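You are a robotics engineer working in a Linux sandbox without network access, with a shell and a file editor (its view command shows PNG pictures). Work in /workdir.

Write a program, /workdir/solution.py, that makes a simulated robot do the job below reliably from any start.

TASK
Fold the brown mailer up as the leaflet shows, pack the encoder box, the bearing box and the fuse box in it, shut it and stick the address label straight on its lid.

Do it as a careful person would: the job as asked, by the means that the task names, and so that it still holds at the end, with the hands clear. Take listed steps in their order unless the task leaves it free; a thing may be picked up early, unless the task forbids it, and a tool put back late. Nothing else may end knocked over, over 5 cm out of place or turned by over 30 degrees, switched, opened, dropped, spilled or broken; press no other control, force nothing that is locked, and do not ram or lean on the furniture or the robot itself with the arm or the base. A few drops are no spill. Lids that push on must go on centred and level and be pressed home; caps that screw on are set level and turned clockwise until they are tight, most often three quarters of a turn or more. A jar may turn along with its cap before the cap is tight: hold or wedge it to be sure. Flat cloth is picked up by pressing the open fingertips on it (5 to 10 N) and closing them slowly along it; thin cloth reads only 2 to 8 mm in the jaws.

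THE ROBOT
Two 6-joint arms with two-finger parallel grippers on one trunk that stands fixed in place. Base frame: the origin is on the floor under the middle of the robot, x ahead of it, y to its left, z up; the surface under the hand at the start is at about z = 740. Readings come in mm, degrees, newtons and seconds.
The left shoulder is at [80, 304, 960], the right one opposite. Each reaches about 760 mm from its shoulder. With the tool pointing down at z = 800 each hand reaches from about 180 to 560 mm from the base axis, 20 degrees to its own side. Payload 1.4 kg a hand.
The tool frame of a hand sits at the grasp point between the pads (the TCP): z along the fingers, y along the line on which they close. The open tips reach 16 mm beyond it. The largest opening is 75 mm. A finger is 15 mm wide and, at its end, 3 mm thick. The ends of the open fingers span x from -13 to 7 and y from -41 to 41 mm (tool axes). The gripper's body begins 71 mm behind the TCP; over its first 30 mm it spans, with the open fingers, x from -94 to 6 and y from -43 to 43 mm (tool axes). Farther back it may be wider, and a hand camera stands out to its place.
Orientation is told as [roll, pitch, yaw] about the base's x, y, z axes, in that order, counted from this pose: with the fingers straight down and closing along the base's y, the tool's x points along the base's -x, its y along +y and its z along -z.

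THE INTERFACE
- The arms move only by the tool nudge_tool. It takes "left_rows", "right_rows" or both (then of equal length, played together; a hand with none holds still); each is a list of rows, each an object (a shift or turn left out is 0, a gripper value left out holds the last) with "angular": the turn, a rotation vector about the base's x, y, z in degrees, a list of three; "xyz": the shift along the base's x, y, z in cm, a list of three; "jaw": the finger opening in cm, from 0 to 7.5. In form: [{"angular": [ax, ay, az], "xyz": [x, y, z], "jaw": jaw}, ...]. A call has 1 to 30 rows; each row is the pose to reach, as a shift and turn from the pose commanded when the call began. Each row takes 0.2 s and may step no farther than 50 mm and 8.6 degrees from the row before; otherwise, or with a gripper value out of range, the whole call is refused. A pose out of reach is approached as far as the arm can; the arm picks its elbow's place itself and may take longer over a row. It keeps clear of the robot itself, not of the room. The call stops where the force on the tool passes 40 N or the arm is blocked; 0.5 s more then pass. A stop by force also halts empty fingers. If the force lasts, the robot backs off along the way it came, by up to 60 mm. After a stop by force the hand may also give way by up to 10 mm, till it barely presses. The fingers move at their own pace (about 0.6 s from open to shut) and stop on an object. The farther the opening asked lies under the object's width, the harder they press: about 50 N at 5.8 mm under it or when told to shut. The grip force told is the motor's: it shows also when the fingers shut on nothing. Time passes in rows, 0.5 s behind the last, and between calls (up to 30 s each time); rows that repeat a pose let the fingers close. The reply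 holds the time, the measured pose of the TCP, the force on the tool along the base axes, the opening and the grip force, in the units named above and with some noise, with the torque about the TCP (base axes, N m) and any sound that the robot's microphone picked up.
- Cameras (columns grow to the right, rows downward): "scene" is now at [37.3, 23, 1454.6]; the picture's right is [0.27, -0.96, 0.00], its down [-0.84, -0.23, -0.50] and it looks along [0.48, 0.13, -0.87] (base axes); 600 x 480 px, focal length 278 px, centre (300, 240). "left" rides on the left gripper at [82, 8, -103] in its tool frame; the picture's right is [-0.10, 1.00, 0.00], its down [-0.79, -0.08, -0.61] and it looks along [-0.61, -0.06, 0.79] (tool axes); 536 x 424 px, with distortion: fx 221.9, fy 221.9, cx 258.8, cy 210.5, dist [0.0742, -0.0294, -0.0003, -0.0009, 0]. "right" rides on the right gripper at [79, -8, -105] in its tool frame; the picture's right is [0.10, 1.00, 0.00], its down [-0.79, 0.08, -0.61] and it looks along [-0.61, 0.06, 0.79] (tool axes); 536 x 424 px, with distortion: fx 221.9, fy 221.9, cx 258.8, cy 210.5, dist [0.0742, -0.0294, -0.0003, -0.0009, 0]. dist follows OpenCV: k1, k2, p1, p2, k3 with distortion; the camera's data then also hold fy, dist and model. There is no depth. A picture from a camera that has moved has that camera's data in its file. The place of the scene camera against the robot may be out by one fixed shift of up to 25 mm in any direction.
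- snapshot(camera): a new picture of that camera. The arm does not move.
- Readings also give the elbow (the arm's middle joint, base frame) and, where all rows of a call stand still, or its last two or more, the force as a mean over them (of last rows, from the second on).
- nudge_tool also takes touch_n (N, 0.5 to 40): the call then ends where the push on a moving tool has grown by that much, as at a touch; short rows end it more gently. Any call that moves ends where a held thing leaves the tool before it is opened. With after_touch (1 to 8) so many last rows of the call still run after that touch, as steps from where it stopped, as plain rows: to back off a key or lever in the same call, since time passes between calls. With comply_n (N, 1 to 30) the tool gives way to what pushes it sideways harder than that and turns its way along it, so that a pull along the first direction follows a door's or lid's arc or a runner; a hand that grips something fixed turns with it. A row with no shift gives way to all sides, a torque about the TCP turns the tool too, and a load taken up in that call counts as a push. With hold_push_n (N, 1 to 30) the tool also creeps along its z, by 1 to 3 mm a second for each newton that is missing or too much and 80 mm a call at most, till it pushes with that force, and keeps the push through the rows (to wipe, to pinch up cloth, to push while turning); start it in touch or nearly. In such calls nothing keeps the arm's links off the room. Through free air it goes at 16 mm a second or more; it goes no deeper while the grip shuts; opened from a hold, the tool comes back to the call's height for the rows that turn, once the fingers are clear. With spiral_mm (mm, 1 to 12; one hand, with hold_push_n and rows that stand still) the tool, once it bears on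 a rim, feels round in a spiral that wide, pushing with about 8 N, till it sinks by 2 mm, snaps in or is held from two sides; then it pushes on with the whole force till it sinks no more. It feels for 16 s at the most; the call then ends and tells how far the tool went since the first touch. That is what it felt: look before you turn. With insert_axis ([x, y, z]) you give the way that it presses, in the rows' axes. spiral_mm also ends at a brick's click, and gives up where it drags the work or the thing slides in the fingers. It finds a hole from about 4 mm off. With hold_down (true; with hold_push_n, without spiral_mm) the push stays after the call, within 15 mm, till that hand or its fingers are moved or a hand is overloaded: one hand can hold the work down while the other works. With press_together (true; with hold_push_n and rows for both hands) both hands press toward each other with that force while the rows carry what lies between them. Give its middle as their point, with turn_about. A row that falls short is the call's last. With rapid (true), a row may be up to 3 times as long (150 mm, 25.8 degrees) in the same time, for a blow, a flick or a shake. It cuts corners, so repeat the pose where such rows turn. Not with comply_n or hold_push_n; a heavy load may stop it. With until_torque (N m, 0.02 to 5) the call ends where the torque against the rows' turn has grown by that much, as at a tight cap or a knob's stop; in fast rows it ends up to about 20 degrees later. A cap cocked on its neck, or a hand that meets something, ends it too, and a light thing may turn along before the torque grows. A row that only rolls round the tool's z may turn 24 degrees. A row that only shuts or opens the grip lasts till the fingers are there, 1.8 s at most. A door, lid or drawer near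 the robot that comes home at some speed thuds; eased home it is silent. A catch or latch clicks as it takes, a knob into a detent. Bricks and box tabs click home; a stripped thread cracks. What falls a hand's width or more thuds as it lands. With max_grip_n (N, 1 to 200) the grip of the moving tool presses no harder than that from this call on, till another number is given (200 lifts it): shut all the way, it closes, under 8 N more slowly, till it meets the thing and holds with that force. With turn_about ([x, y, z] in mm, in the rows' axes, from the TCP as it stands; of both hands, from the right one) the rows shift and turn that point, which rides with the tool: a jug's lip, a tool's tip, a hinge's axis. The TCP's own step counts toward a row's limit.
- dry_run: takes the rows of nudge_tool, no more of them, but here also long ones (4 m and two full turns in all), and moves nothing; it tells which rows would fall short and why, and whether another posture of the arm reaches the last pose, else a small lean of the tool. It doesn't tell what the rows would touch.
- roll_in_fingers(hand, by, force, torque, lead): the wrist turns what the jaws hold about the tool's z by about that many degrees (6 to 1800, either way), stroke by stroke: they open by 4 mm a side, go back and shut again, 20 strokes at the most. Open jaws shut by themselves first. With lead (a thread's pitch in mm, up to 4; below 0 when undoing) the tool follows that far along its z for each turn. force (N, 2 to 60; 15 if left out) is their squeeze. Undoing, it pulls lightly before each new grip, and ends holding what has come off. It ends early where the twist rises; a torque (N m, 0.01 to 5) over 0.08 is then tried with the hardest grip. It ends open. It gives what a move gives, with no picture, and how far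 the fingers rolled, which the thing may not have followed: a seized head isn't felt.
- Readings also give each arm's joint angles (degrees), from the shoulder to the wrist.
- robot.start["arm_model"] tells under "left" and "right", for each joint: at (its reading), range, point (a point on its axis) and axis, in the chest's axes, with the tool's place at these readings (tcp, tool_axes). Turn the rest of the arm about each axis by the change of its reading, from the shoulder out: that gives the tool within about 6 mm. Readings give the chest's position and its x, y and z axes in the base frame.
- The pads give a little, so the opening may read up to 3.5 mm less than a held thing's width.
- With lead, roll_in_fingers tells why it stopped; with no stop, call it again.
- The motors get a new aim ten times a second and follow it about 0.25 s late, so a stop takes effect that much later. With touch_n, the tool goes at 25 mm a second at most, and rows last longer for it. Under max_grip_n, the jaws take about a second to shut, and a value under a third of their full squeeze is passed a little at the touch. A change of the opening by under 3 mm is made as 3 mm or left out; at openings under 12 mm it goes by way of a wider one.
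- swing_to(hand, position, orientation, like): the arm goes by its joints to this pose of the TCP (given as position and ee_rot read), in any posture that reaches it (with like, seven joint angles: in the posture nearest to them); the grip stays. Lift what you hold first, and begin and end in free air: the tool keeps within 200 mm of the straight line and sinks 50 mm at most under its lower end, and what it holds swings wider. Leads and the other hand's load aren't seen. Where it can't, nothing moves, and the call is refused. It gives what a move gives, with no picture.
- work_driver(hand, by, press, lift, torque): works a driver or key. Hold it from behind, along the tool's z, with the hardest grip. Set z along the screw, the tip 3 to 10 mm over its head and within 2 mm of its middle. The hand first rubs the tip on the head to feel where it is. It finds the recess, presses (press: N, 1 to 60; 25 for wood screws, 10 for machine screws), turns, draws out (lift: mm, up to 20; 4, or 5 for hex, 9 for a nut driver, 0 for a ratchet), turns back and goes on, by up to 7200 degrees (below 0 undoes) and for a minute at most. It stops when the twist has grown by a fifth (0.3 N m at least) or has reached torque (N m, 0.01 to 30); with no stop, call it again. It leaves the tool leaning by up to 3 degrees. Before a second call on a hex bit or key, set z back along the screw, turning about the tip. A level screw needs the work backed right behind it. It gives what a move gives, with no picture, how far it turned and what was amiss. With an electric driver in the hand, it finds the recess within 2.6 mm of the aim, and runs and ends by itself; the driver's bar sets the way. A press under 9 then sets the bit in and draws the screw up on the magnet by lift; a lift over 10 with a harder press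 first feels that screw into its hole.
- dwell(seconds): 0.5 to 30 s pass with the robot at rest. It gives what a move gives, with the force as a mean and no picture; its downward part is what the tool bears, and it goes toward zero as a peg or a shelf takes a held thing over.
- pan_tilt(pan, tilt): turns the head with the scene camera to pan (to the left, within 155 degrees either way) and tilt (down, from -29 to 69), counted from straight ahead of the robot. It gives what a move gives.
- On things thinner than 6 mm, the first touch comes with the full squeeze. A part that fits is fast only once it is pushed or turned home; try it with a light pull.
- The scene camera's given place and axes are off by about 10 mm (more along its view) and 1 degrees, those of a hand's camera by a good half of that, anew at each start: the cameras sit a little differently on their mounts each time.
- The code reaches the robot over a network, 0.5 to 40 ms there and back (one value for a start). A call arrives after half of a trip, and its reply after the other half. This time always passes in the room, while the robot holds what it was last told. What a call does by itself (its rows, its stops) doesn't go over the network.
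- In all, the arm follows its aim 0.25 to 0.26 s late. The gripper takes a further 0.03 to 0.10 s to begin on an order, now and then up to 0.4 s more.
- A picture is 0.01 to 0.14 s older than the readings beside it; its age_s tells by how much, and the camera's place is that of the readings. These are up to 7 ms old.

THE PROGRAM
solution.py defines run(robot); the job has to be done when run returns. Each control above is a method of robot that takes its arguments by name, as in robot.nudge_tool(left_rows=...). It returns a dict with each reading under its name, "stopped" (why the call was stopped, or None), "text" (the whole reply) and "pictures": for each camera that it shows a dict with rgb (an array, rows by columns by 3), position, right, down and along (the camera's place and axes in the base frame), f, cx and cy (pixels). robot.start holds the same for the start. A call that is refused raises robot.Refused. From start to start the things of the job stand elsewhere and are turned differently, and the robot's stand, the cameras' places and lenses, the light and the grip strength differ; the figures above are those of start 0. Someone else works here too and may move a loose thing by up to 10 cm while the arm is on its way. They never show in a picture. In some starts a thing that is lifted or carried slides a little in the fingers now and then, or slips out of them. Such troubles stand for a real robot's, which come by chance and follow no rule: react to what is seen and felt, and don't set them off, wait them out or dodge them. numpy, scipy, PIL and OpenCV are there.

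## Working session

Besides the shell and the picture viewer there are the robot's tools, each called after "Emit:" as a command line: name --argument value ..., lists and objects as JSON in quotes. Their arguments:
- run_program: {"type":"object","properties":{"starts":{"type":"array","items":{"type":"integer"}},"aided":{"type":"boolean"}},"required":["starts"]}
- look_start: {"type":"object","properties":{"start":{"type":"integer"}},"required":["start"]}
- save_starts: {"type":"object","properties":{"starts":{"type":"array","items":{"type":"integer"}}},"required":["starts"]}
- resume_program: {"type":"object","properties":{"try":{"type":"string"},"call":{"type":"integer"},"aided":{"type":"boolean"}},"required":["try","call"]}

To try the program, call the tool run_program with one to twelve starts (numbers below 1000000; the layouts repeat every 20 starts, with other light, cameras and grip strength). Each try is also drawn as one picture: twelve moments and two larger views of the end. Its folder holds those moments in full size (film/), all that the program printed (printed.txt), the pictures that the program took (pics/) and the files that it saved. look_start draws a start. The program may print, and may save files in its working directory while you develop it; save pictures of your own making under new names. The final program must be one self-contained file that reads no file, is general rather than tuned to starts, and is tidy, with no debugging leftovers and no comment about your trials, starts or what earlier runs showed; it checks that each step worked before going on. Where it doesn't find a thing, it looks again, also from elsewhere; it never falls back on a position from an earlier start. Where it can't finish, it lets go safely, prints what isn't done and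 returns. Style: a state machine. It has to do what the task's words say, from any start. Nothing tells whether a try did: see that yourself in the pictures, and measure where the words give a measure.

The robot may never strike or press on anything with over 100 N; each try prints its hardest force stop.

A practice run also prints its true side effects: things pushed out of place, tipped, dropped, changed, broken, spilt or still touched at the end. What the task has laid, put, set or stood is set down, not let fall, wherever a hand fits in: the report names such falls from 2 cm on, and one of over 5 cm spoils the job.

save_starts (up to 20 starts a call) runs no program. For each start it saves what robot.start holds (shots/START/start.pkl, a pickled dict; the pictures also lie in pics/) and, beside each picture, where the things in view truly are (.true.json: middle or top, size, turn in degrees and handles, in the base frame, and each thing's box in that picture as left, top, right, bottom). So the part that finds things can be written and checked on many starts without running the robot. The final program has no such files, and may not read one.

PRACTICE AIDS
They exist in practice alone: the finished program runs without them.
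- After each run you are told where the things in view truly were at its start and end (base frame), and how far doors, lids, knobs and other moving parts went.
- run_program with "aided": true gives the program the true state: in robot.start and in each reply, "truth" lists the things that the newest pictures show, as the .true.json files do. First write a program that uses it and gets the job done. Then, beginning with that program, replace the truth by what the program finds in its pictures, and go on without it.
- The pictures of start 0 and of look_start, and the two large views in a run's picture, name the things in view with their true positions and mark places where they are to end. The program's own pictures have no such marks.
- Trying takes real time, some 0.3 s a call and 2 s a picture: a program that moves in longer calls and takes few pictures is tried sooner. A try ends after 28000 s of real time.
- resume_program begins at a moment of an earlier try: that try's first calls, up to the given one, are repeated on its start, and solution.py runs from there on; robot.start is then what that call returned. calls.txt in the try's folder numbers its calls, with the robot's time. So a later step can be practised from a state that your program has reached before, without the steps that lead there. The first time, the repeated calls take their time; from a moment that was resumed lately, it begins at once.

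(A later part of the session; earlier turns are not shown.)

```bash
cd /workdir; cat src/a_geom.py src/b_motion.py
```

```text
import copy
import functools
import re

import cv2
import numpy as np
from scipy.sparse.csgraph import dijkstra
from scipy.spatial import ConvexHull
from scipy.spatial.transform import Rotation

X, Y, Z = np.eye(3)
SIDES = ("left", "right")


# ------------------------------------------------------------------ geometry

def unit(v):
    v = np.asarray(v, float)
    return v / np.linalg.norm(v, axis=-1, keepdims=True)


def turn(rotvec):
    """Matrix of a rotation vector in degrees."""
    return cv2.Rodrigues(np.radians(np.asarray(rotvec, float)))[0]


def rotvec(R):
    return Rotation.from_matrix(R).as_rotvec(degrees=True)


def wrap(deg, period=360.0):
    return (deg + period / 2) % period - period / 2


def cosd(deg):
    return np.cos(np.radians(deg))


def sind(deg):
    return np.sin(np.radians(deg))


class Pose:
    """A rigid frame: origin p (mm) and axes R (columns)."""

    def __init__(self, p=(0, 0, 0), R=np.eye(3)):
        self.p = np.array(p, float)
        self.R = np.array(R, float)

    def __mul__(self, other):
        return Pose(self.p + self.R @ other.p, self.R @ other.R)

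    def __call__(self, points):
        return np.asarray(points, float) @ self.R.T + self.p

    def inv(self):
        return Pose(-self.R.T @ self.p, self.R.T)

    def shifted(self, shift):
        return Pose(self.p + shift, self.R)

    def nudged(self, six):
        return Pose(self.p + six[:3], turn(six[3:6]) @ self.R)

    def minus(self, other):
        return np.r_[self.p - other.p, rotvec(self.R @ other.R.T)]

    def toward(self, other, share):
        return self.nudged(other.minus(self) * share)

    @property
    def yaw(self):
        return np.degrees(np.arctan2(self.R[1, 0], self.R[0, 0]))


def flat_pose(x, y, z, yaw):
    return Pose((x, y, z), turn(Z * yaw))


FINGERS_DOWN = np.diag([-1.0, 1.0, -1.0])


def from_rpy(rpy):
    return Rotation.from_euler("xyz", rpy, degrees=True).as_matrix() @ FINGERS_DOWN


def tool_axes(along, camera_side):
    """Tool axes with the fingers along one direction and the camera toward another."""
    z = unit(along)
    y = unit(np.cross(z, camera_side))
    return np.column_stack([np.cross(y, z), y, z])


# ---------------------------------------------------------------- kinematics

JOINT_MIN = np.array([-148, -88, 15, -88, 2, -118.0])
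JOINT_MAX = np.array([173, 118, 175, 88, 178, 118.0])
UPPER_ARM, FOREARM, WRIST = 264.0, np.array([245.0, 0, 60]), 74.0
WRIST_TO_TCP = np.array([44.0, 0, 166.3])
TOOL_AT_ZERO = np.array([[0, 0, 1], [0, 1, 0], [-1, 0, 0.0]])


class Linkage:
    """One arm's kinematics; joint angles in degrees as the robot reads them."""

    def __init__(self, side):
        self.sign = 1 if side == "right" else -1
        self.root = np.array([60.0, -300.0 * self.sign, 960.0])

    def chain(self, q):
        """The tool's pose, and a point and the axis of each joint."""
        s = self.sign
        R1 = turn(Z * s * q[0])
        R2 = R1 @ turn(Y * q[1])
        R3 = R2 @ turn(Y * (q[2] - 90))
        R4 = R3 @ turn(Y * q[3])
        R5 = R4 @ turn(Z * s * (90 - q[4]))
        R = R5 @ turn(X * s * q[5]) @ TOOL_AT_ZERO
        shoulder = self.root + 20 * R1[:, 0]
        elbow = shoulder + UPPER_ARM * R2[:, 2]
        bend = elbow + R3 @ FOREARM
        wrist = bend + WRIST * R4[:, 0]
        points = np.array([self.root, shoulder, elbow, bend, wrist, wrist])
        axes = np.array([s * Z, R1[:, 1], R1[:, 1], R1[:, 1], -s * R4[:, 2], s * R5[:, 0]])
        return Pose(wrist + R @ WRIST_TO_TCP, R), points, axes

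    def forward(self, q):
        return self.chain(q)[0]

    def inverse(self, pose):
        """Joint angles for a pose, or a stack of poses; beyond reach the elbow's angle comes out under its limit."""
        x, y, up = np.moveaxis(pose.p - pose.R @ WRIST_TO_TCP - self.root, -1, 0)
        azimuth = np.degrees(np.arctan2(y, x))
        along, across = pose.R[..., 2], pose.R[..., 0]
        ahead = lambda v: v[..., 0] * cosd(azimuth) + v[..., 1] * sind(azimuth)
        aside = lambda v: v[..., 1] * cosd(azimuth) - v[..., 0] * sind(azimuth)
        swing = np.degrees(np.arcsin(np.clip(aside(along), -1, 1)))
        pitch = wrap(np.degrees(np.arctan2(-along[..., 2], ahead(along))) - 90) + 90
        out = np.hypot(x, y) - 20 - WRIST * cosd(pitch)
        up = up + WRIST * sind(pitch)
        fore = np.linalg.norm(FOREARM)
        c = (out ** 2 + up ** 2 - UPPER_ARM ** 2 - fore ** 2) / (2 * UPPER_ARM * fore)
        bend = np.arccos(np.clip(c, -1, 1))
        q2 = np.degrees(np.arctan2(out, up) - np.arctan2(fore * np.sin(bend), UPPER_ARM + fore * np.cos(bend)))
        q3 = np.degrees(bend + np.arctan2(FOREARM[2], FOREARM[0]))
        forward = ahead(across) * cosd(pitch) - across[..., 2] * sind(pitch)
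        upward = ahead(across) * sind(pitch) + across[..., 2] * cosd(pitch)
        roll = np.degrees(np.arctan2(aside(across) * cosd(swing) - forward * sind(swing), -upward))
        s = self.sign
        return np.stack([s * azimuth, q2, q3 - 100 * np.maximum(c - 1, 0), pitch - q2 - q3 + 90, 90 - s * swing, s * roll], -1)

    def jacobian(self, q):
        """Metres of the TCP per radian of each joint."""
        pose, points, axes = self.chain(q)
        return np.cross(axes, (pose.p - points) / 1000).T


def hand_parts(width):
    """The hand as convex clouds of points in its tool's axes: two fingers, body, wrist and camera."""
    block = lambda xs, ys, zs: np.array([(x, y, z) for x in xs for y in ys for z in zs], float)
    finger = np.vstack([block((-9, 7), (0, 3), (16,)), block((-32, 7), (0, 6), (-14,)), block((-75, 7), (0, 25), (-53, -70))])
    return [(finger + Y * width / 2) * [1, s, 1] for s in (-1, 1)] + [
        block((-94, -44, 8), (-55, 0, 55), (-60, -101)), block((-80, -8), (-36, 36), (-101, -200)),
        block((60, 110), (-30, 30), (-90, -135))]


@functools.cache
def hand_faces(width):
    """The planes that bound each of the hand's parts."""
    return [np.unique(ConvexHull(part).equations.round(3), axis=0) for part in hand_parts(width)]


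def hand_gap(pose, width, points):
    """How far each point lies from the hand, at the least."""
    local = (points - pose.p) @ pose.R
    return np.min([(local @ faces[:, :3].T + faces[:, 3]).max(1) for faces in hand_faces(round(width))], 0)


def segment_gap(a, b, points):
    along = np.clip((points - a) @ (b - a) / ((b - a) @ (b - a)), 0, 1)
    return np.linalg.norm(points - a - along[:, None] * (b - a), axis=1)


def hand_cloud(width):
    """Points all over the hand."""
    parts = hand_parts(width)
    return np.vstack([((part[:, None] + part) / 2)[np.triu_indices(len(part))] for part in parts])


BULK = np.vstack(hand_parts(60)[2:])
BULK_LEVEL = np.where(np.arange(len(BULK)) >= len(BULK) - len(hand_parts(60)[-1]), 855, 900)


def trunk_gap(bulk):
    """How far a hand, given by its BULK points along the last axis but one, keeps off the robot's own shelf."""
    x, z = bulk[..., 0], bulk[..., 2]
    return np.minimum(np.maximum(x - 165, z - BULK_LEVEL), x - 70).min(-1)

# -------------------------------------------------------------------- motion

PLAY = np.array([0.42, 0.6, 0.95, 1.27, 1.03, 0.82])     # degrees by which friction holds each joint back
PLAY_PER_LOAD = np.array([0.0, 0.1, 0.0, 0.0, 0.0, 0.0])
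DROOP = np.array([0.0, -0.25, -0.08, 0.0, 0.0, 0.0])
STIFFNESS = np.array([80.0, 80, 80, 10, 10, 10])         # N m per radian
BACKLASH = np.array([0.18, 0.01, 0.0, 0.02, 0.06, 0.03])
FLEX = 0.07                                              # the links' give, as a share of the motors'
SAG = np.array([0.0, 0.06, 0.03, 0.35, 0.5, 0.1])        # degrees per N m of the arm's own weight
MASSES = np.array([1.5, 1.0, 0.45, 0.4, 0.75])
MOST_STRAIN = 80.0                                       # mm by which a command may lie beyond what the hand touches
ROW_MM, ROW_DEG, MAX_ROWS = 48.0, 8.3, 30

# What calibration finds for each arm: joint offsets, the shift and turn of its root, those of its camera.
USUAL_ERRORS = np.r_[np.zeros(10), -0.93, np.zeros(7)]
ERROR_SPREAD = np.r_[1, 0.4, 0.4, 4, 2, 4, 15, 8, 8, 0.25, 0.25, 0.25, 5, 5, 5, 0.5, 0.5, 0.5]


class Step:
    """One row of a hand's path: true pose, opening (mm) and the force (N) to press with."""

    def __init__(self, pose, jaw=None, push=None):
        self.pose, self.jaw, self.push = pose, jaw, np.zeros(3) if push is None else push


class Arm:
    def __init__(self, side, reading):
        self.side = side
        self.link = Linkage(side)
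        self.errors = USUAL_ERRORS.copy()
        self.read(reading)
        self.command = self.link.forward(self.q)
        self.mount = self.command.inv() * View(reading["pictures"][side]).pose
        self.cast = None
        self.heading = np.zeros(6)
        self.goal = self.pose
        self.jaw = self.width

    def read(self, reading):
        get = lambda name: reading[f"{self.side}_{name}"]
        self.q = self.link.inverse(Pose(get("position"), from_rpy(get("ee_rot"))))
        self.force = np.array(get("ft_force"))
        self.width = get("grip_width")
        self.squeeze = get("gripper_force")

    def weight(self, q):
        """The torque (N m) of the arm's own weight at each joint."""
        pose, points, axes = self.link.chain(q)
        centres = np.vstack([(points[1:5] + points[2:]) / 2, pose([-35, 0, -95])])
        torques = np.cross((centres - points[:, None]) / 1000, -9.81 * Z) @ axes[..., None]
        return np.triu(torques[..., 0], -1) @ MASSES

    def root(self, errors):
        R = turn(errors[9:12])
        return Pose(self.link.root + errors[6:9] - R @ self.link.root, R)

    def tool(self, joints, errors):
        return self.root(errors) * self.link.forward(joints + errors[:6])

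    def camera(self, joints, errors):
        return self.tool(joints, errors) * self.mount.nudged(errors[12:])

    @property
    def joints(self):
        """The joint readings with what the gears and links give way."""
        lead = self.link.inverse(self.command) - self.q
        return self.q + SAG * self.weight(self.q) - BACKLASH * np.clip(lead / PLAY, -1, 1) - FLEX * lead

    @property
    def pose(self):
        return self.tool(self.joints, self.errors)

    def joints_for(self, pose):
        q = self.link.inverse(self.root(self.errors).inv() * pose) - self.errors[:6]
        return q - SAG * self.weight(q)

    def margin(self, pose):
        """Degrees left to the nearest joint limit, for a pose or a stack of poses; below zero it is out of reach."""
        root = self.root(self.errors).inv()
        q = self.link.inverse(Pose(root(pose.p), root.R @ pose.R)) - self.errors[:6]
        return np.minimum(q - JOINT_MIN, JOINT_MAX - q).min(-1)

    def solids(self):
        """The hand and the forearm as convex clouds of points."""
        pose, points = self.pose, self.link.chain(self.q)[1]
        cube = np.array([(x, y, z) for x in (-1, 1) for y in (-1, 1) for z in (-1, 1)]) * 42
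        links = [np.vstack([a + cube, b + cube]) for a, b in zip(points[1:4], points[2:5])]
        return [pose(part) for part in hand_parts(self.width)] + links

    def commands(self, steps):
        """Poses to command so that the joints, held back by friction, follow the steps."""
        q, poses = self.q.copy(), []
        for step in steps:
            wanted = self.joints_for(step.pose)
            moving = np.abs(wanted - q) > 0.2
            self.heading = np.where(moving, np.sign(wanted - q), 0.7 * self.heading)
            q = np.where(moving, wanted, q)
            J = self.link.jacobian(wanted)
            torque = J.T @ step.push
            torque /= max(1, 1000 * np.linalg.norm(J @ (torque / STIFFNESS)) / MOST_STRAIN)
            play = PLAY + PLAY_PER_LOAD * np.abs(torque - self.weight(wanted))
            aim = wanted + DROOP + self.heading * BACKLASH + (1 + FLEX) * (self.heading * play + np.degrees(torque / STIFFNESS))
            poses.append(self.link.forward(np.clip(aim, JOINT_MIN + 0.5, JOINT_MAX - 0.5)))
        return poses


def line(start, end, mm=40.0, deg=7.0, jaw=None, push=None):
    """Steps along a straight line."""
    d = end.minus(start)
    n = int(max(1, np.ceil(np.linalg.norm(d[:3]) / mm), np.ceil(np.linalg.norm(d[3:]) / deg)))
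    return [Step(start.nudged(d * (i + 1) / n), jaw, push) for i in range(n)]


class Route:
    """The shortest way for a hand between two poses that keeps off the obstacles, by way of some trial poses."""

    MARGIN = 20.0

    def __init__(self, arm, start, end, width, end_width, obstacles):
        self.arm, self.obstacles = arm, obstacles
        self.ends = [(pose, w, min(self.gap(pose, w), self.MARGIN)) for pose, w in ((start, width), (end, end_width))]
        nodes = [start, end] + [pose for pose in self.trials(start, end) if self.gap(pose, max(width, end_width)) > 5]
        places, axes = np.array([n.p for n in nodes]), np.array([n.R for n in nodes])
        angles = np.degrees(np.arccos(np.clip((np.einsum("aij,bij->ab", axes, axes) - 1) / 2, -1, 1)))
        cost = np.hypot(np.linalg.norm(places - places[:, None], axis=-1), 4 * angles) + 30
        known = set()
        while True:
            before, path = dijkstra(cost, indices=0, return_predecessors=True)[1], [1]
            while path[0]:
                path.insert(0, before[path[0]])
            fresh = set(zip(path, path[1:])) - known
            if not fresh or len(known) > 400:
                break
            for a, b in fresh:
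                cost[a, b] += self.penalty(nodes[a], nodes[b], end_width if a else max(width, end_width * (b == 1)))
            known |= fresh
        self.poses = [nodes[i] for i in path]

    def trials(self, start, end):
        chance = np.random.default_rng(0)
        poses = [pose.shifted(way * far) for pose in (start, end) for way in (Z, -pose.R[:, 2]) for far in (45, 100, 170)]
        for _ in range(60):
            pose = start.toward(end, chance.uniform())
            pose.p += chance.normal(0, 90, 3)
            pose.p[2] = chance.uniform(830, 1030)
            poses.append(pose.nudged(np.r_[0, 0, 0, chance.normal(0, 10, 3)]))
        return poses

    def gap(self, pose, width):
        """The least room around the hand and forearm; a joint near its limit counts as little room."""
        points, radii = self.obstacles[:, :3], self.obstacles[:, 3]
        joints = self.arm.link.chain(self.arm.link.inverse(pose))[1]
        links = np.minimum(segment_gap(joints[2], joints[3], points), segment_gap(joints[3], joints[4], points)) - 38
        lowest = pose(np.vstack(hand_parts(width)))[:, 2].min() - TABLE - CARD
        return min((np.minimum(hand_gap(pose, width, points), links) - radii).min(), lowest,
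                   trunk_gap(pose(BULK)) + self.MARGIN, 5 * self.arm.margin(pose) + self.MARGIN)

    def penalty(self, a, b, width):
        for step in line(a, b, 20, 8)[::-1]:
            wanted = min([self.MARGIN] + [room + 0.2 * np.linalg.norm(step.pose.p - pose.p) for pose, _, room in self.ends])
            lack = wanted - 2 - self.gap(step.pose, width)
            if lack > 0:
                return 2000 + 100 * max(lack, *(wanted - self.gap(s.pose, width) for s in line(a, b, 45, 15)))
        return 0


class Rig:
    """Both arms, moved by true poses."""

    def __init__(self, robot):
        self.robot = robot
        self.arms = {side: Arm(side, robot.start) for side in SIDES}
        self.left, self.right = self.arms["left"], self.arms["right"]
        self.reply = robot.start
        self.mailer, self.clutter = None, np.zeros((0, 3))

    def take(self, reply):
        self.reply = reply
        for arm in self.arms.values():
            arm.read(reply)

    def play(self, paths, settle=0, **options):
        """Runs {arm: steps} together, the shorter path waiting at its end, then rests for some rows."""
        count = max(len(steps) for steps in paths.values()) + settle
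        tracks = {}
        for arm, steps in paths.items():
            aims = list(zip(arm.commands(steps), (step.jaw for step in steps)))
            tracks[arm] = [(arm.command, None)] + aims + aims[-1:] * (count - len(steps))
            arm.goal = steps[-1].pose
        rows = []
        for i in range(count):
            gaps = [track[i + 1][0].minus(track[i][0]) for track in tracks.values()]
            parts = int(max(max(np.linalg.norm(g[:3]) / ROW_MM, np.linalg.norm(g[3:]) / ROW_DEG) for g in gaps)) + 1
            for k in range(1, parts + 1):
                rows.append({arm: (track[i][0].toward(track[i + 1][0], k / parts), track[i + 1][1])
                             for arm, track in tracks.items()})
        while rows:
            done = self.send(rows[:MAX_ROWS], options)
            if not done:
                return False
            rows = self.bridge(rows[done:])
        return True

    def bridge(self, rows):
        """The rows, led in from where the hands are commanded now."""
        if not rows:
            return rows
        gaps = [pose.minus(arm.command) for arm, (pose, _) in rows[0].items()]
        parts = int(max(max(np.linalg.norm(g[:3]) / ROW_MM, np.linalg.norm(g[3:]) / ROW_DEG) for g in gaps)) + 1
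        return [{arm: (arm.command.toward(pose, k / parts), None) for arm, (pose, _) in rows[0].items()}
                for k in range(1, parts)] + rows

    def send(self, rows, options):
        """One call; returns how many rows are done, or 0 if it was stopped by anything but a giving grip."""
        arguments = dict(options)
        for arm in rows[0]:
            sent = arguments[f"{arm.side}_rows"] = []
            for row in rows:
                pose, jaw = row[arm]
                d = pose.minus(arm.command)
                sent.append({"xyz": (d[:3] / 10).tolist(), "angular": d[3:].tolist()})
                if jaw is not None:
                    sent[-1]["jaw"] = jaw / 10
                    arm.jaw = jaw
        self.take(self.robot.nudge_tool(**arguments))
        stop = self.reply["stopped"] or ""
        whole = not stop and "short" not in self.reply["text"]
        gave = re.search(r"row (\d+).*left the tool", stop)
        for arm in rows[0]:
            arm.command = rows[-1][arm][0] if whole else arm.link.forward(arm.q)
            if not whole and not gave:
                arm.goal = arm.pose
        if not whole:
            print("call cut short:", self.reply["stopped"], [t for t in self.reply["text"].split("\n") if "short" in t])
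        return len(rows) if whole else max(int(gave.group(1)) - 1, 1) if gave else 0

    def resync(self, arm):
        """After a stop the robot sets its own command: finds it again by rocking the joints in free air."""
        middle, misses = arm.link.inverse(arm.command), []
        for sway in (-2.5, 2.5):
            aim = middle + sway * np.array([0.5, -0.8, 1, -1, 1, 1])
            halfway = arm.command.toward(arm.link.forward(aim), 0.5)
            self.send([{arm: (pose, None)} for pose in [halfway] + [arm.link.forward(aim)] * 3], {})
            misses.append(arm.q + DROOP - aim)
        arm.command = arm.link.forward(aim + np.mean(misses, 0))
        arm.goal = arm.pose

    def go(self, arm, pose, settle=0, **how):
        return self.play({arm: line(arm.goal, pose, **how)}, settle)

    def obstacles(self, arm):
        """Points that a hand must keep off, each with a radius."""
        other = self.left if arm is self.right else self.right
        joints = other.link.chain(other.q)[1]
        links = np.vstack([np.linspace(a, b, 6) for a, b in zip(joints[1:4], joints[2:5])])
        clouds = [(self.mailer.skin(), CARD / 2), (self.clutter, 5), (other.pose(hand_cloud(other.width)), 8), (links, 50)]
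        return np.vstack([np.c_[cloud, np.full(len(cloud), radius)] for cloud, radius in clouds])

    def reach(self, arm, pose, jaw=None):
        """Through free air to a pose."""
        ways = Route(arm, arm.goal, pose, arm.width, arm.width if jaw is None else jaw, self.obstacles(arm)).poses
        steps = line(*ways[:2]) if len(ways) > 2 else []
        for a, b in list(zip(ways, ways[1:]))[len(ways) > 2:]:
            steps += [Step(a, jaw)] + line(a, b, jaw=jaw)
        return self.play({arm: steps})

    def look(self, arm):
        """A picture from a hand's camera, placed by the calibration, with the arms masked out."""
        view = View(self.robot.snapshot(camera=arm.side)["pictures"][arm.side], arm.cast)
        view.pose, view.joints = arm.camera(arm.joints, arm.errors), arm.joints
        for other in self.arms.values():
            for solid in other.solids()[:3 if other is arm else None]:
                view.hide(solid, 5)
        return view
```

```bash
cd /workdir; cat src/d_mailer.py src/f_work.py
```

```text
# ---------------------------------------------------------------- the mailer
# Its frame lies in the middle of its floor's upper face: x along its length, y toward the lid.
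# Panels are drawn where they lie in the flat blank; -1 names its left side and +1 its right.

TABLE, CARD = 740.0, 3.0
HALF_DEPTH, HALF_LENGTH, WALL = 46.5, 88.2, 73.0
EAR_HINGE, WING_HINGE, INNER_HINGE, INNER_END = 85.0, 77.0, 168.1, 239.5
LID_HINGE, TUCK_HINGE = 119.4, 209.1
EAR = [(85, 49.7), (123, 49.7), (126.7, 53.5), (126.7, 102), (101.5, 116.5), (85, 117.7)]
WING = [(77, 122), (90, 124), (105, 130), (120, 140), (133, 153), (140.7, 161), (140.7, 180.5), (77, 202.5)]


class Panel:
    def __init__(self, name, parent, hinge, out, outline):
        self.name, self.parent = name, parent
        self.hinge = np.array([*hinge, -CARD / 2])
        self.out = np.array(out, float)
        self.outline = np.array(outline, float)
        if cv2.contourArea(self.outline.astype(np.float32), True) < 0:
            self.outline = self.outline[::-1]


def across(half):
    """An outline that is the same left and right."""
    return half + [(-x, y) for x, y in half[::-1]]


def side_panels(s):
    strip = lambda half: [(s * x, y) for x, y in half] + [(s * x, -y) for x, y in half[::-1]]
    return [
        Panel(("outer", s), "floor", (s * HALF_LENGTH, 0), s * X, strip([(88.2, 48), (161.5, 48)])),
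        Panel(("top", s), ("outer", s), (s * 161.2, 0), s * X, strip([(161.2, 44), (168.1, 43.7)])),
        Panel(("inner", s), ("top", s), (s * INNER_HINGE, 0), s * X,
              strip([(168.1, 43.6), (239.4, 41.1), (239.4, 9), (243, 7)])),
        Panel(("ear", s, -1), ("wall", -1), (s * EAR_HINGE, 0), s * X, [(s * x, -y) for x, y in EAR]),
        Panel(("ear", s, 1), ("wall", 1), (s * EAR_HINGE, 0), s * X, [(s * x, y) for x, y in EAR]),
        Panel(("wing", s), "lid", (s * WING_HINGE, 0), s * X, [(s * x, y) for x, y in WING])]


PANELS = [
    Panel("floor", None, (0, 0), X, across([(88.2, -46.5), (88.2, 46.5)])),
    Panel(("wall", -1), "floor", (0, -HALF_DEPTH), -Y, across([(85, -46.5), (85, -119), (11, -119), (8, -111), (1, -108)])),
    Panel(("wall", 1), "floor", (0, HALF_DEPTH), Y, across([(85, 46.5), (85, 119.4)])),
    Panel("lid", ("wall", 1), (0, LID_HINGE), Y, across([(77.4, 119.4), (77.4, 209.6)])),
    Panel("tuck", "lid", (0, TUCK_HINGE), Y, across([(72, 209.1), (71, 257), (69, 264), (64, 271), (57, 275)])),
] + side_panels(-1) + side_panels(1)
INDEX = {panel.name: i for i, panel in enumerate(PANELS)}


def rim_samples(spacing=4.0, phase=0.5):
    """Points on the panels' borders, the outward direction at each and the panel it belongs to."""
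    points, outward, owner = [], [], []
    for i, panel in enumerate(PANELS):
        for a, b in zip(panel.outline, np.roll(panel.outline, -1, 0)):
            n = int(np.linalg.norm(b - a) / spacing) + (phase == 0)
            for k in range(n):
                points.append([*(a + (b - a) * (k + phase) / n), -CARD / 2])
                outward.append(unit([b[1] - a[1], a[0] - b[0], 0]))
                owner.append(i)
    return np.array(points), np.array(outward), np.array(owner)


def panel_map():
    """For each half millimetre of the flat blank, the panel there, or -1."""
    chart = np.full((1200, 1200), -1, np.int16)
    for i, panel in enumerate(PANELS):
        cv2.fillPoly(chart, [np.round((panel.outline + 300) * 32).astype(np.int32)], i, shift=4)
    return chart


RIM, RIM_OUT, RIM_PANEL = rim_samples()
CORNERS, _, CORNER_PANEL = rim_samples(45.0, 0.0)
PANEL_MAP = panel_map()
GRID = np.argwhere(PANEL_MAP[::36, ::36] >= 0) * 36
SKIN = np.vstack([RIM[::3], np.c_[GRID[:, ::-1] / 2 - 300, np.full(len(GRID), -CARD / 2)]])
SKIN_PANEL = np.r_[RIM_PANEL[::3], PANEL_MAP[tuple(GRID.T)]]


class Mailer:
    """Where the mailer lies and how far each of its creases is bent."""

    def __init__(self, place, angles=None):
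        self.place = np.array(place, float)
        self.angles = np.zeros(len(PANELS)) if angles is None else np.array(angles, float)
        self.pose = flat_pose(place[0], place[1], TABLE + CARD, place[2])
        self.frames = [self.pose]
        for panel, angle in zip(PANELS[1:], self.angles[1:]):
            R = turn(np.array([panel.out[1], -panel.out[0], 0]) * angle)
            self.frames.append(self.frames[INDEX[panel.parent]] * Pose(panel.hinge - R @ panel.hinge, R))
        self.origins = np.array([frame.p for frame in self.frames])
        self.axes = np.array([frame.R for frame in self.frames])

    def __getitem__(self, name):
        return self.angles[INDEX[name]]

    def frame(self, name):
        return self.frames[INDEX[name]]

    def bent(self, changes):
        angles = self.angles.copy()
        for name, angle in changes.items():
            angles[INDEX[name]] = angle
        return Mailer(self.place, angles)

    def locate(self, points, owners):
        return self.origins[owners] + np.einsum("nij,nj->ni", self.axes[owners], points)

    def skin(self):
        """Points all over what stands up from the table."""
        points = self.locate(SKIN, SKIN_PANEL)
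        return points[points[:, 2] > TABLE + 2 * CARD]

    def changed(self, change):
        return Mailer(self.place + change[:3], self.angles + change[3:])

    def silhouette(self, view):
        """The pixels that it covers, at half size."""
        mask = np.zeros_like(view.light[::2, ::2], np.uint8)
        pixels = np.round(np.clip(view.project(self.locate(CORNERS, CORNER_PANEL)), -4000, 4000) * 8).astype(np.int32)
        for i in range(len(PANELS)):
            cv2.fillPoly(mask, [pixels[CORNER_PANEL == i]], 1, shift=4)
        return mask > 0

    def covers(self, eye, rays, faces=(0, -CARD)):
        """Which rays from the eye meet the card."""
        start = np.einsum("pij,pi->pj", self.axes, eye - self.origins)[:, None]
        way = rays @ self.axes
        hit = np.zeros(len(rays), bool)
        for z in faces:
            reach = (z - start[..., 2]) / (way[..., 2] + 1e-9)
            cell = np.clip((start[..., :2] + way[..., :2] * reach[..., None] + 300) * 2 + 0.5, 0, 1199).astype(int)
            hit |= ((PANEL_MAP[cell[..., 1], cell[..., 0]] == np.arange(len(PANELS))[:, None]) & (reach > 0)).any(0)
        return hit


class Contour:
    """The points at which a view should see the card against something else."""

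    def __init__(self, view, mailer):
        axes = mailer.axes[RIM_PANEL]
        eye = np.einsum("nij,ni->nj", axes, view.pose.p - mailer.origins[RIM_PANEL]) - RIM
        face = -np.sign(eye[:, 2] * (eye * RIM_OUT).sum(1))
        points = RIM + Z * face[:, None] * CARD / 2
        world = mailer.locate(points, RIM_PANEL)
        pixels = view.project(world)
        tangent = view.project(mailer.locate(points + np.cross(Z, RIM_OUT), RIM_PANEL)) - pixels
        normal = unit(np.c_[-tangent[:, 1], tangent[:, 0]] + 1e-9)
        inward = view.project(mailer.locate(points - 0.2 * RIM_OUT - Z * face[:, None] * 0.2, RIM_PANEL)) - pixels
        normal *= -np.sign((normal * inward).sum(1, keepdims=True))
        keep = np.nonzero(view.sees(world, pixels) & (np.linalg.norm(tangent, axis=1) > 0.12))[0]
        for gap in (2.0, 5.0):
            if len(keep):
                keep = keep[~mailer.covers(view.pose.p, view.rays(pixels[keep] + gap * normal[keep]))]
        self.index, self.points, self.owners = keep, points[keep], RIM_PANEL[keep]
        self.pixels, self.normal = pixels[keep], normal[keep]
        self.weight = np.minimum(np.linalg.norm(tangent[keep], axis=1), 1) ** 0.5

    def select(self, chosen):
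        for name, values in list(vars(self).items()):
            setattr(self, name, values[chosen])
        return self

    def match(self, view, reach):
        """Moves each pixel to the nearby border of the card's colour, and drops those that find none."""
        offsets = np.arange(-reach - 2, reach + 2.01, 0.5)
        strips = self.pixels[:, None] + self.normal[:, None] * offsets[:, None]
        brown, tint, shade, free = (sample(image, strips, 0) for image in (view.brown, view.tint, view.shade, view.open))
        step = brown[:, :-6] - brown[:, 6:]
        strength = np.clip(tint[:, :-8], 0, 1) - np.clip(tint[:, 8:], 0, 1)
        strength[(np.minimum(free[:, 8:], free[:, :-8]) < 1) | (shade[:, 8:] < 0.3)] = 0
        best = (strength * (1 - 0.3 * (offsets[4:-4] / (reach + 1)) ** 2)).argmax(1)
        step = np.where(np.abs(np.arange(step.shape[1]) - 1 - best[:, None]) <= 4, step, 0)
        weight = np.maximum(step - 0.7 * step.max(1, keepdims=True), 0) + 1e-9
        self.pixels = self.pixels + self.normal * ((weight * offsets[3:-3]).sum(1) / weight.sum(1))[:, None]
        return self.select(strength[np.arange(len(best)), best] > 0.4)

    def misses(self, view, mailer):
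        return ((view.project(mailer.locate(self.points, self.owners)) - self.pixels) * self.normal).sum(1)

# ------------------------------------------------------- working on the card

TIP = np.array([1.0, 0, 16])        # the middle of the fingers' ends
OUTER, INNER = 1, -1
CREASE = 0.6                        # N mm with which each millimetre of a crease resists


def ray(angle):
    """The direction of a flap that is bent by this angle, as (inward, up)."""
    return np.array([-cosd(angle), sind(angle)])


def blend(keys, rows):
    """Rows of numbers that lead evenly from each key to the next."""
    keys = np.array(keys, float)
    return [a + (b - a) * (i + 1) / rows for a, b in zip(keys, keys[1:]) for i in range(rows)]


class Bench:
    """One hand's work across a crease of the mailer, told as (inward, up) from a point on the crease.

    The fingers close in that plane. The hand is the one whose camera then faces the robot."""

    def __init__(self, rig, mailer, hinge, out, camera_side):
        self.rig, self.origin = rig, mailer.pose([*hinge, -CARD / 2])
        self.axes = np.array([-mailer.pose.R @ out, Z])
        self.camera_side = mailer.pose.R @ camera_side
        self.arm, self.other = (rig.left, rig.right)[::1 if np.cross(out, camera_side)[2] > 0 else -1]

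    def hand(self, at, lean, width=0.0, pad=OUTER):
        """The tool's pose with one pad's end at a point and the hand's top leaning outward."""
        R = tool_axes(np.array([sind(lean), -cosd(lean)]) @ self.axes, self.camera_side)
        middle = np.asarray(at) + pad * width / 2 * np.array([cosd(lean), sind(lean)])
        return Pose(self.origin + middle @ self.axes - R @ TIP, R)

    def pad(self, pad):
        """Where one pad's end is now."""
        pose = self.arm.pose
        across = self.axes @ pose.R[:, 1]
        return self.axes @ (pose(TIP) - self.origin) - pad * self.arm.width / 2 * across * np.sign(across[0])

    def step(self, at, lean, width=0.0, pad=OUTER, jaw=None, push=(0, 0)):
        return Step(self.hand(at, lean, width, pad), jaw, np.asarray(push, float) @ self.axes)

    def play(self, steps, settle=1, **options):
        return self.rig.play({self.arm: steps}, settle, **options)

    def enter(self, step, drop=30, jaw=0):
        above = step.pose.shifted(Z * drop)
        self.rig.reach(self.arm, above, jaw)
        self.play(line(above, step.pose, mm=12))

    def rise(self, height=40):
        self.play(line(self.arm.goal, self.arm.goal.shifted(Z * height), mm=20), 0)

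    def hold(self, inward, lean, aside=0.0, force=18):
        """The other hand presses the card down with its closed fingers, leaning away."""
        pose = self.hand((inward, CARD / 2), -lean).shifted(self.camera_side * aside)
        self.rig.reach(self.other, pose.shifted(Z * 25), 0)
        steps = line(pose.shifted(Z * 25), pose.shifted(-3 * Z), mm=8)
        self.rig.play({self.other: steps + [Step(steps[-1].pose, push=-Z * force * k) for k in (0.5, 1)]}, 1)

    def let_go(self):
        pose = self.other.pose
        self.rig.play({self.other: [Step(pose)] + line(pose, pose.shifted(Z * 30))})

    def crack(self, length, width, tilt=42, force=22):
        """Breaks a flat crease: one pad takes the flap's edge, the other presses inside the crease, the hand tips inward."""
        table = -CARD / 2
        outer = lambda gap, lean=7, up=0, **how: self.step((-length - gap, table + up), lean, width, **how)
        self.enter(outer(8, up=12), jaw=width)
        self.play(line(self.arm.goal, outer(8).pose, mm=5) + [outer(8, push=(0, -3))]
                  + [outer(gap, push=(2.5, -2.5)) for gap in (4, 0, -3, -4)])
        gap = -length - self.pad(OUTER)[0]
        self.play([outer(gap, lean, push=(0, -force * k)) for lean, k in ((5, 0.15), (3, 0.2), (2.3, 0.35), (2.3, 0.5))])
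        at = np.array([self.pad(INNER)[0], CARD / 2])
        inner = lambda lean, width, k, jaw=None, off=(0, 0): self.step(at + off, lean, width, INNER, jaw, (0, -force * k))
        self.play([inner(2.3, width, 0.7, width - 4), inner(1.3, width - 1, 1), inner(0.3, width - 1, 1),
                   inner(-0.7, width - 2, 1, width - 11)], 2, max_grip_n=8)
        at[0], held = self.pad(INNER)[0], self.arm.width
        self.play([inner(-lean, held, 1) for lean in np.linspace(3, tilt, 12)])
        loose = min(self.arm.width + 3.5, 75)
        self.play([inner(-tilt, self.arm.width, 0.35)], 0)
        self.play([inner(-tilt, loose, 0.2, loose), inner(-tilt, loose, 0, off=(0, 2)), inner(-tilt, loose, 0, off=(-2, 6))]
                  + [inner(-tilt + 4 * i, loose, 0, off=(-2 - 2 * i, 6 + 13 * i)) for i in (1, 2, 3)], 0, max_grip_n=200)

    def behind(self, angle, radius, lean, push=0.0, base=(0, 0)):
        """The closed fingers' ends on the back of a flap."""
        at = base + ray(angle) * radius - ray(angle + 90) * (CARD / 2 + 3)
        return self.step(np.maximum(at, [-999, 2.5]), lean, jaw=0, push=ray(angle + 90) * push)

    def sweep(self, keys, crease, rows=5):
        """Turns a cracked flap with the closed fingers; the keys are (angle, radius, lean)."""
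        self.enter(self.behind(*keys[0]))
        rows = np.array([keys[0]] + blend(keys, rows))
        self.play([self.behind(*row, 1.2 * CREASE * crease / row[1] * (row[0] > last[0])) for last, row in zip(rows, rows[1:])])


def bench_for(rig, mailer, flap):
    """The bench at a flap's crease, the flap's length and the opening that spans it."""
    kind, s, e = (*flap, 0, 0)[:3] if isinstance(flap, tuple) else (flap, 1, 0)
    hinge, out, camera_side, length, width = {
        "wing": ((s * WING_HINGE, 170.5), s * X, -Y, 63.7, 69),
        "ear": ((s * EAR_HINGE, e * 80), s * X, -Y, 41.7, 52),
        "inner": ((s * INNER_HINGE, -24), s * X, s * Y, 71.3, 74),
        "tuck": ((-15, TUCK_HINGE), Y, -X, 65.9, 70),
        "wall": ((-30, s * HALF_DEPTH), s * Y, -X, 72.5, 75)}[kind]
    return Bench(rig, mailer, hinge, out, camera_side), length, width


def crack(rig, mailer, flap, swap):
    bench, length, width = bench_for(rig, mailer, flap)
    if swap:
        bench.arm = bench.other
    bench.crack(length, width)


def fold_tuck(rig, mailer):
    bench = bench_for(rig, mailer, "tuck")[0]
    bench.hold(72, 36)
    bench.sweep([(0, 84, 40), (0, 50, 40), (45, 48, 40), (90, 44, 40), (135, 38, 36), (178, 32, 34)], 144)
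    bench.play([bench.behind(180, 32, 34, 7)], 2)
    bench.play([bench.behind(*row) for row in blend([(180, 32, 34), (130, 36, 34), (80, 42, 35)], 4)], 0)
    bench.rise()
    bench.let_go()


def raise_back(rig, mailer):
    """Gets under the cracked tuck flap and lifts the lid by it, which bends the back wall's crease."""
    bench = Bench(rig, mailer, (-15, HALF_DEPTH), Y, -X)
    bench.hold(74, 42)
    bench.sweep([(0, 245, 40), (0, 204, 40), (20, 209, 40), (50, 209, 42), (80, 185, 42), (105, 130, 40), (131, 105, 36)], 170)
    bench.play([bench.behind(*row) for row in blend([(131, 105, 36), (90, 130, 42), (58, 190, 42), (48, 240, 42)], 3)], 0)
    bench.let_go()


def raise_front(rig, mailer, top=116):
    bench = bench_for(rig, mailer, ("wall", -1))[0]
    bench.hold(48, 18)
    bench.sweep([(0, 90, 40), (0, 60, 40), (45, 58, 42), (85, 56, 42), (top, 56, 36)], 170)
    bench.play([bench.behind(*row) for row in blend([(top, 56, 36), (80, 58, 42), (45, 66, 42), (35, 90, 42)], 3)], 0)
    bench.rise()
    bench.let_go()


def pinch_front(rig, mailer, arm):
    """Takes the leaning front wall between the fingers and sets it upright."""
    bench = bench_for(rig, mailer, ("wall", -1))[0]
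    bench.arm, angle = arm, mailer["wall", -1]
    at = lambda angle, lean, width: bench.step(ray(angle) * 38, lean, jaw=width)
    bench.enter(at(angle, 10, 60), drop=60, jaw=60)
    bench.play([at(*row) for row in blend([(angle, 10, 60), (80, 10, 8), (80, 10, 0)], 4)], 2)
    bench.play([Step(at(a, 90 - a, 0).pose.shifted(-5 * Z), push=-3 * Z) for a in (83, 87, 90)])
    return bench


def carry(rig, arm, start, end):
    """Slides the mailer, which the hand holds, from one pose to another."""
    grip, way = start.inv() * arm.goal, end.minus(start)
    n = int(max(abs(way[5]) / 6, np.linalg.norm(way[:3]) / 20)) + 1
    rig.play({arm: [Step(start.nudged(way * (k + 1) / n) * grip) for k in range(n)]}, 1)


def drop_front(rig, mailer, arm, angle=50):
    bench = bench_for(rig, mailer, ("wall", -1))[0]
    bench.arm = arm
    bench.play([bench.step(ray(a) * 33, 0, jaw=width) for a, width in blend([(90, 0), (80, 25), (angle, 70)], 3)])
    bench.rise(70)


def side_bench(rig, mailer, s, aside=0.0):
    return Bench(rig, mailer, (s * HALF_LENGTH, aside), s * X, s * Y)


def fold_ear(rig, mailer, s, e):
    """Pokes an ear of the leaning front or back wall inward from behind; the wall rises under the push."""
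    arm, ear, wall = rig.left, ("ear", s, e), ("wall", e)
    R = mailer.pose.R @ turn(-90 * s * Z) @ turn(-36 * X) @ turn(22 * s * (e > 0) * Y) @ turn(60 * Z) @ FINGERS_DOWN
    risen = max(min(mailer[wall] + 25, 78), mailer[wall])

    def behind(angle, gap=0.0, load=1.0):
        load *= np.clip(angle / 15, 0, 1)
        frame = mailer.bent({wall: mailer[wall] + load * (risen - mailer[wall]), ear: angle}).frame(ear)
        normal = frame.R[:, 2]
        gap += CARD + np.abs(normal @ R[:, :2]) @ [8, 3]
        return Step(Pose(frame([s * 115, e * (HALF_DEPTH + 38), -gap]) - R @ TIP, R), 0, 1.5 * load * normal)

    outward = mailer.pose.R @ (s * X)
    start = behind(0, 10).pose
    beside = start.shifted(40 * outward + 25 * Z)
    rig.reach(arm, beside, 0)
    rig.play({arm: line(beside, start, mm=15)}, 1)
    for angles in np.split(np.linspace(7, 112, 16), 4): rig.play({arm: [behind(angle) for angle in angles]}, 1)
    off = behind(50, 4, 0.3).pose
    rig.play({arm: [behind(angle, 0, 0.6) for angle in (95, 78, 60)] + line(off, off.shifted(45 * outward + 25 * Z), mm=18)})


def curl_side(rig, mailer, s):
    """Raises the side wall by its cracked inner part, then presses just behind its top to break that crease too."""
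    bench = side_bench(rig, mailer, s, 5 * s)

    def behind(outer, top, inner, radius, lean, load=0.0):
        angle = outer + top + inner
        normal = ray(angle + 90)
        at = WALL * ray(outer) + 7 * ray(outer + top) + radius * ray(angle) - normal * (1.5 + 3 * abs(sind(angle + lean)))
        return bench.step(np.maximum(at, [-999, 2.5]), lean, jaw=0, push=normal * load * 50 / radius)

    flat = [(0, 0, 0, 90, 42), (0, 0, 0, 60, 42)]
    up = [flat[1], (15, 5, 28, 55, 42), (45, 8, 30, 40, 42), (62, 5, 22, 12, 42), (90, 8, 22, 10, 40)]
    over = [up[-1], (92, 40, 22, 12, 35), (92, 70, 25, 14, 30), (92, 95, 25, 16, 20), (92, 105, 25, 18, 15)]
    bench.enter(behind(*flat[0]))
    bench.play([behind(*row) for row in blend(flat, 4)] + [behind(*row, 1) for row in blend(up, 5)])
    bench.play([behind(*row, 1) for row in blend(over, 5)])
    bench.play([behind(*row) for row in blend([over[-1], (75, 55, 20, 22, 15), (45, 40, 10, 25, 20)], 4)], 0)


def close_side(rig, mailer, s):
    """Takes the curled wall between the fingers and shuts them till its two halves stand side by side."""
    bench = side_bench(rig, mailer, s)
    at = lambda inward, up, lean, width: bench.step((inward, up), lean, width, jaw=width)
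    keys = [(-90, 72, 45, 54), (-58, 62, 45, 54), (-41, 45, 45, 54), (-23, 49, 45, 54), (-21, 43, 27, 56), (-1, 41, 2, 56)]
    bench.play(line(bench.arm.goal, at(-110, 85, 45, 54).pose) + [at(-110, 85, 45, 54)] * 2 + [at(*keys[0])], 0)
    bench.play([at(*row) for row in blend(keys, 4)])
    return seat_tab(bench)


def seat_tab(bench):
    at = lambda up, width, push=0: bench.step((-CARD / 2, up), 0, width, jaw=width, push=(0, -push))
    bench.play([at(up, width) for up, width in ((33, 52), (29, 42), (27, 32), (25, 22), (24, 15))])
    bench.play([at(19, 11, 3), at(15, 11, 6), at(11, 11, 8)], 2)
    bench.play([Step(bench.arm.pose, 30)] * 2)
    bench.rise(95)
```

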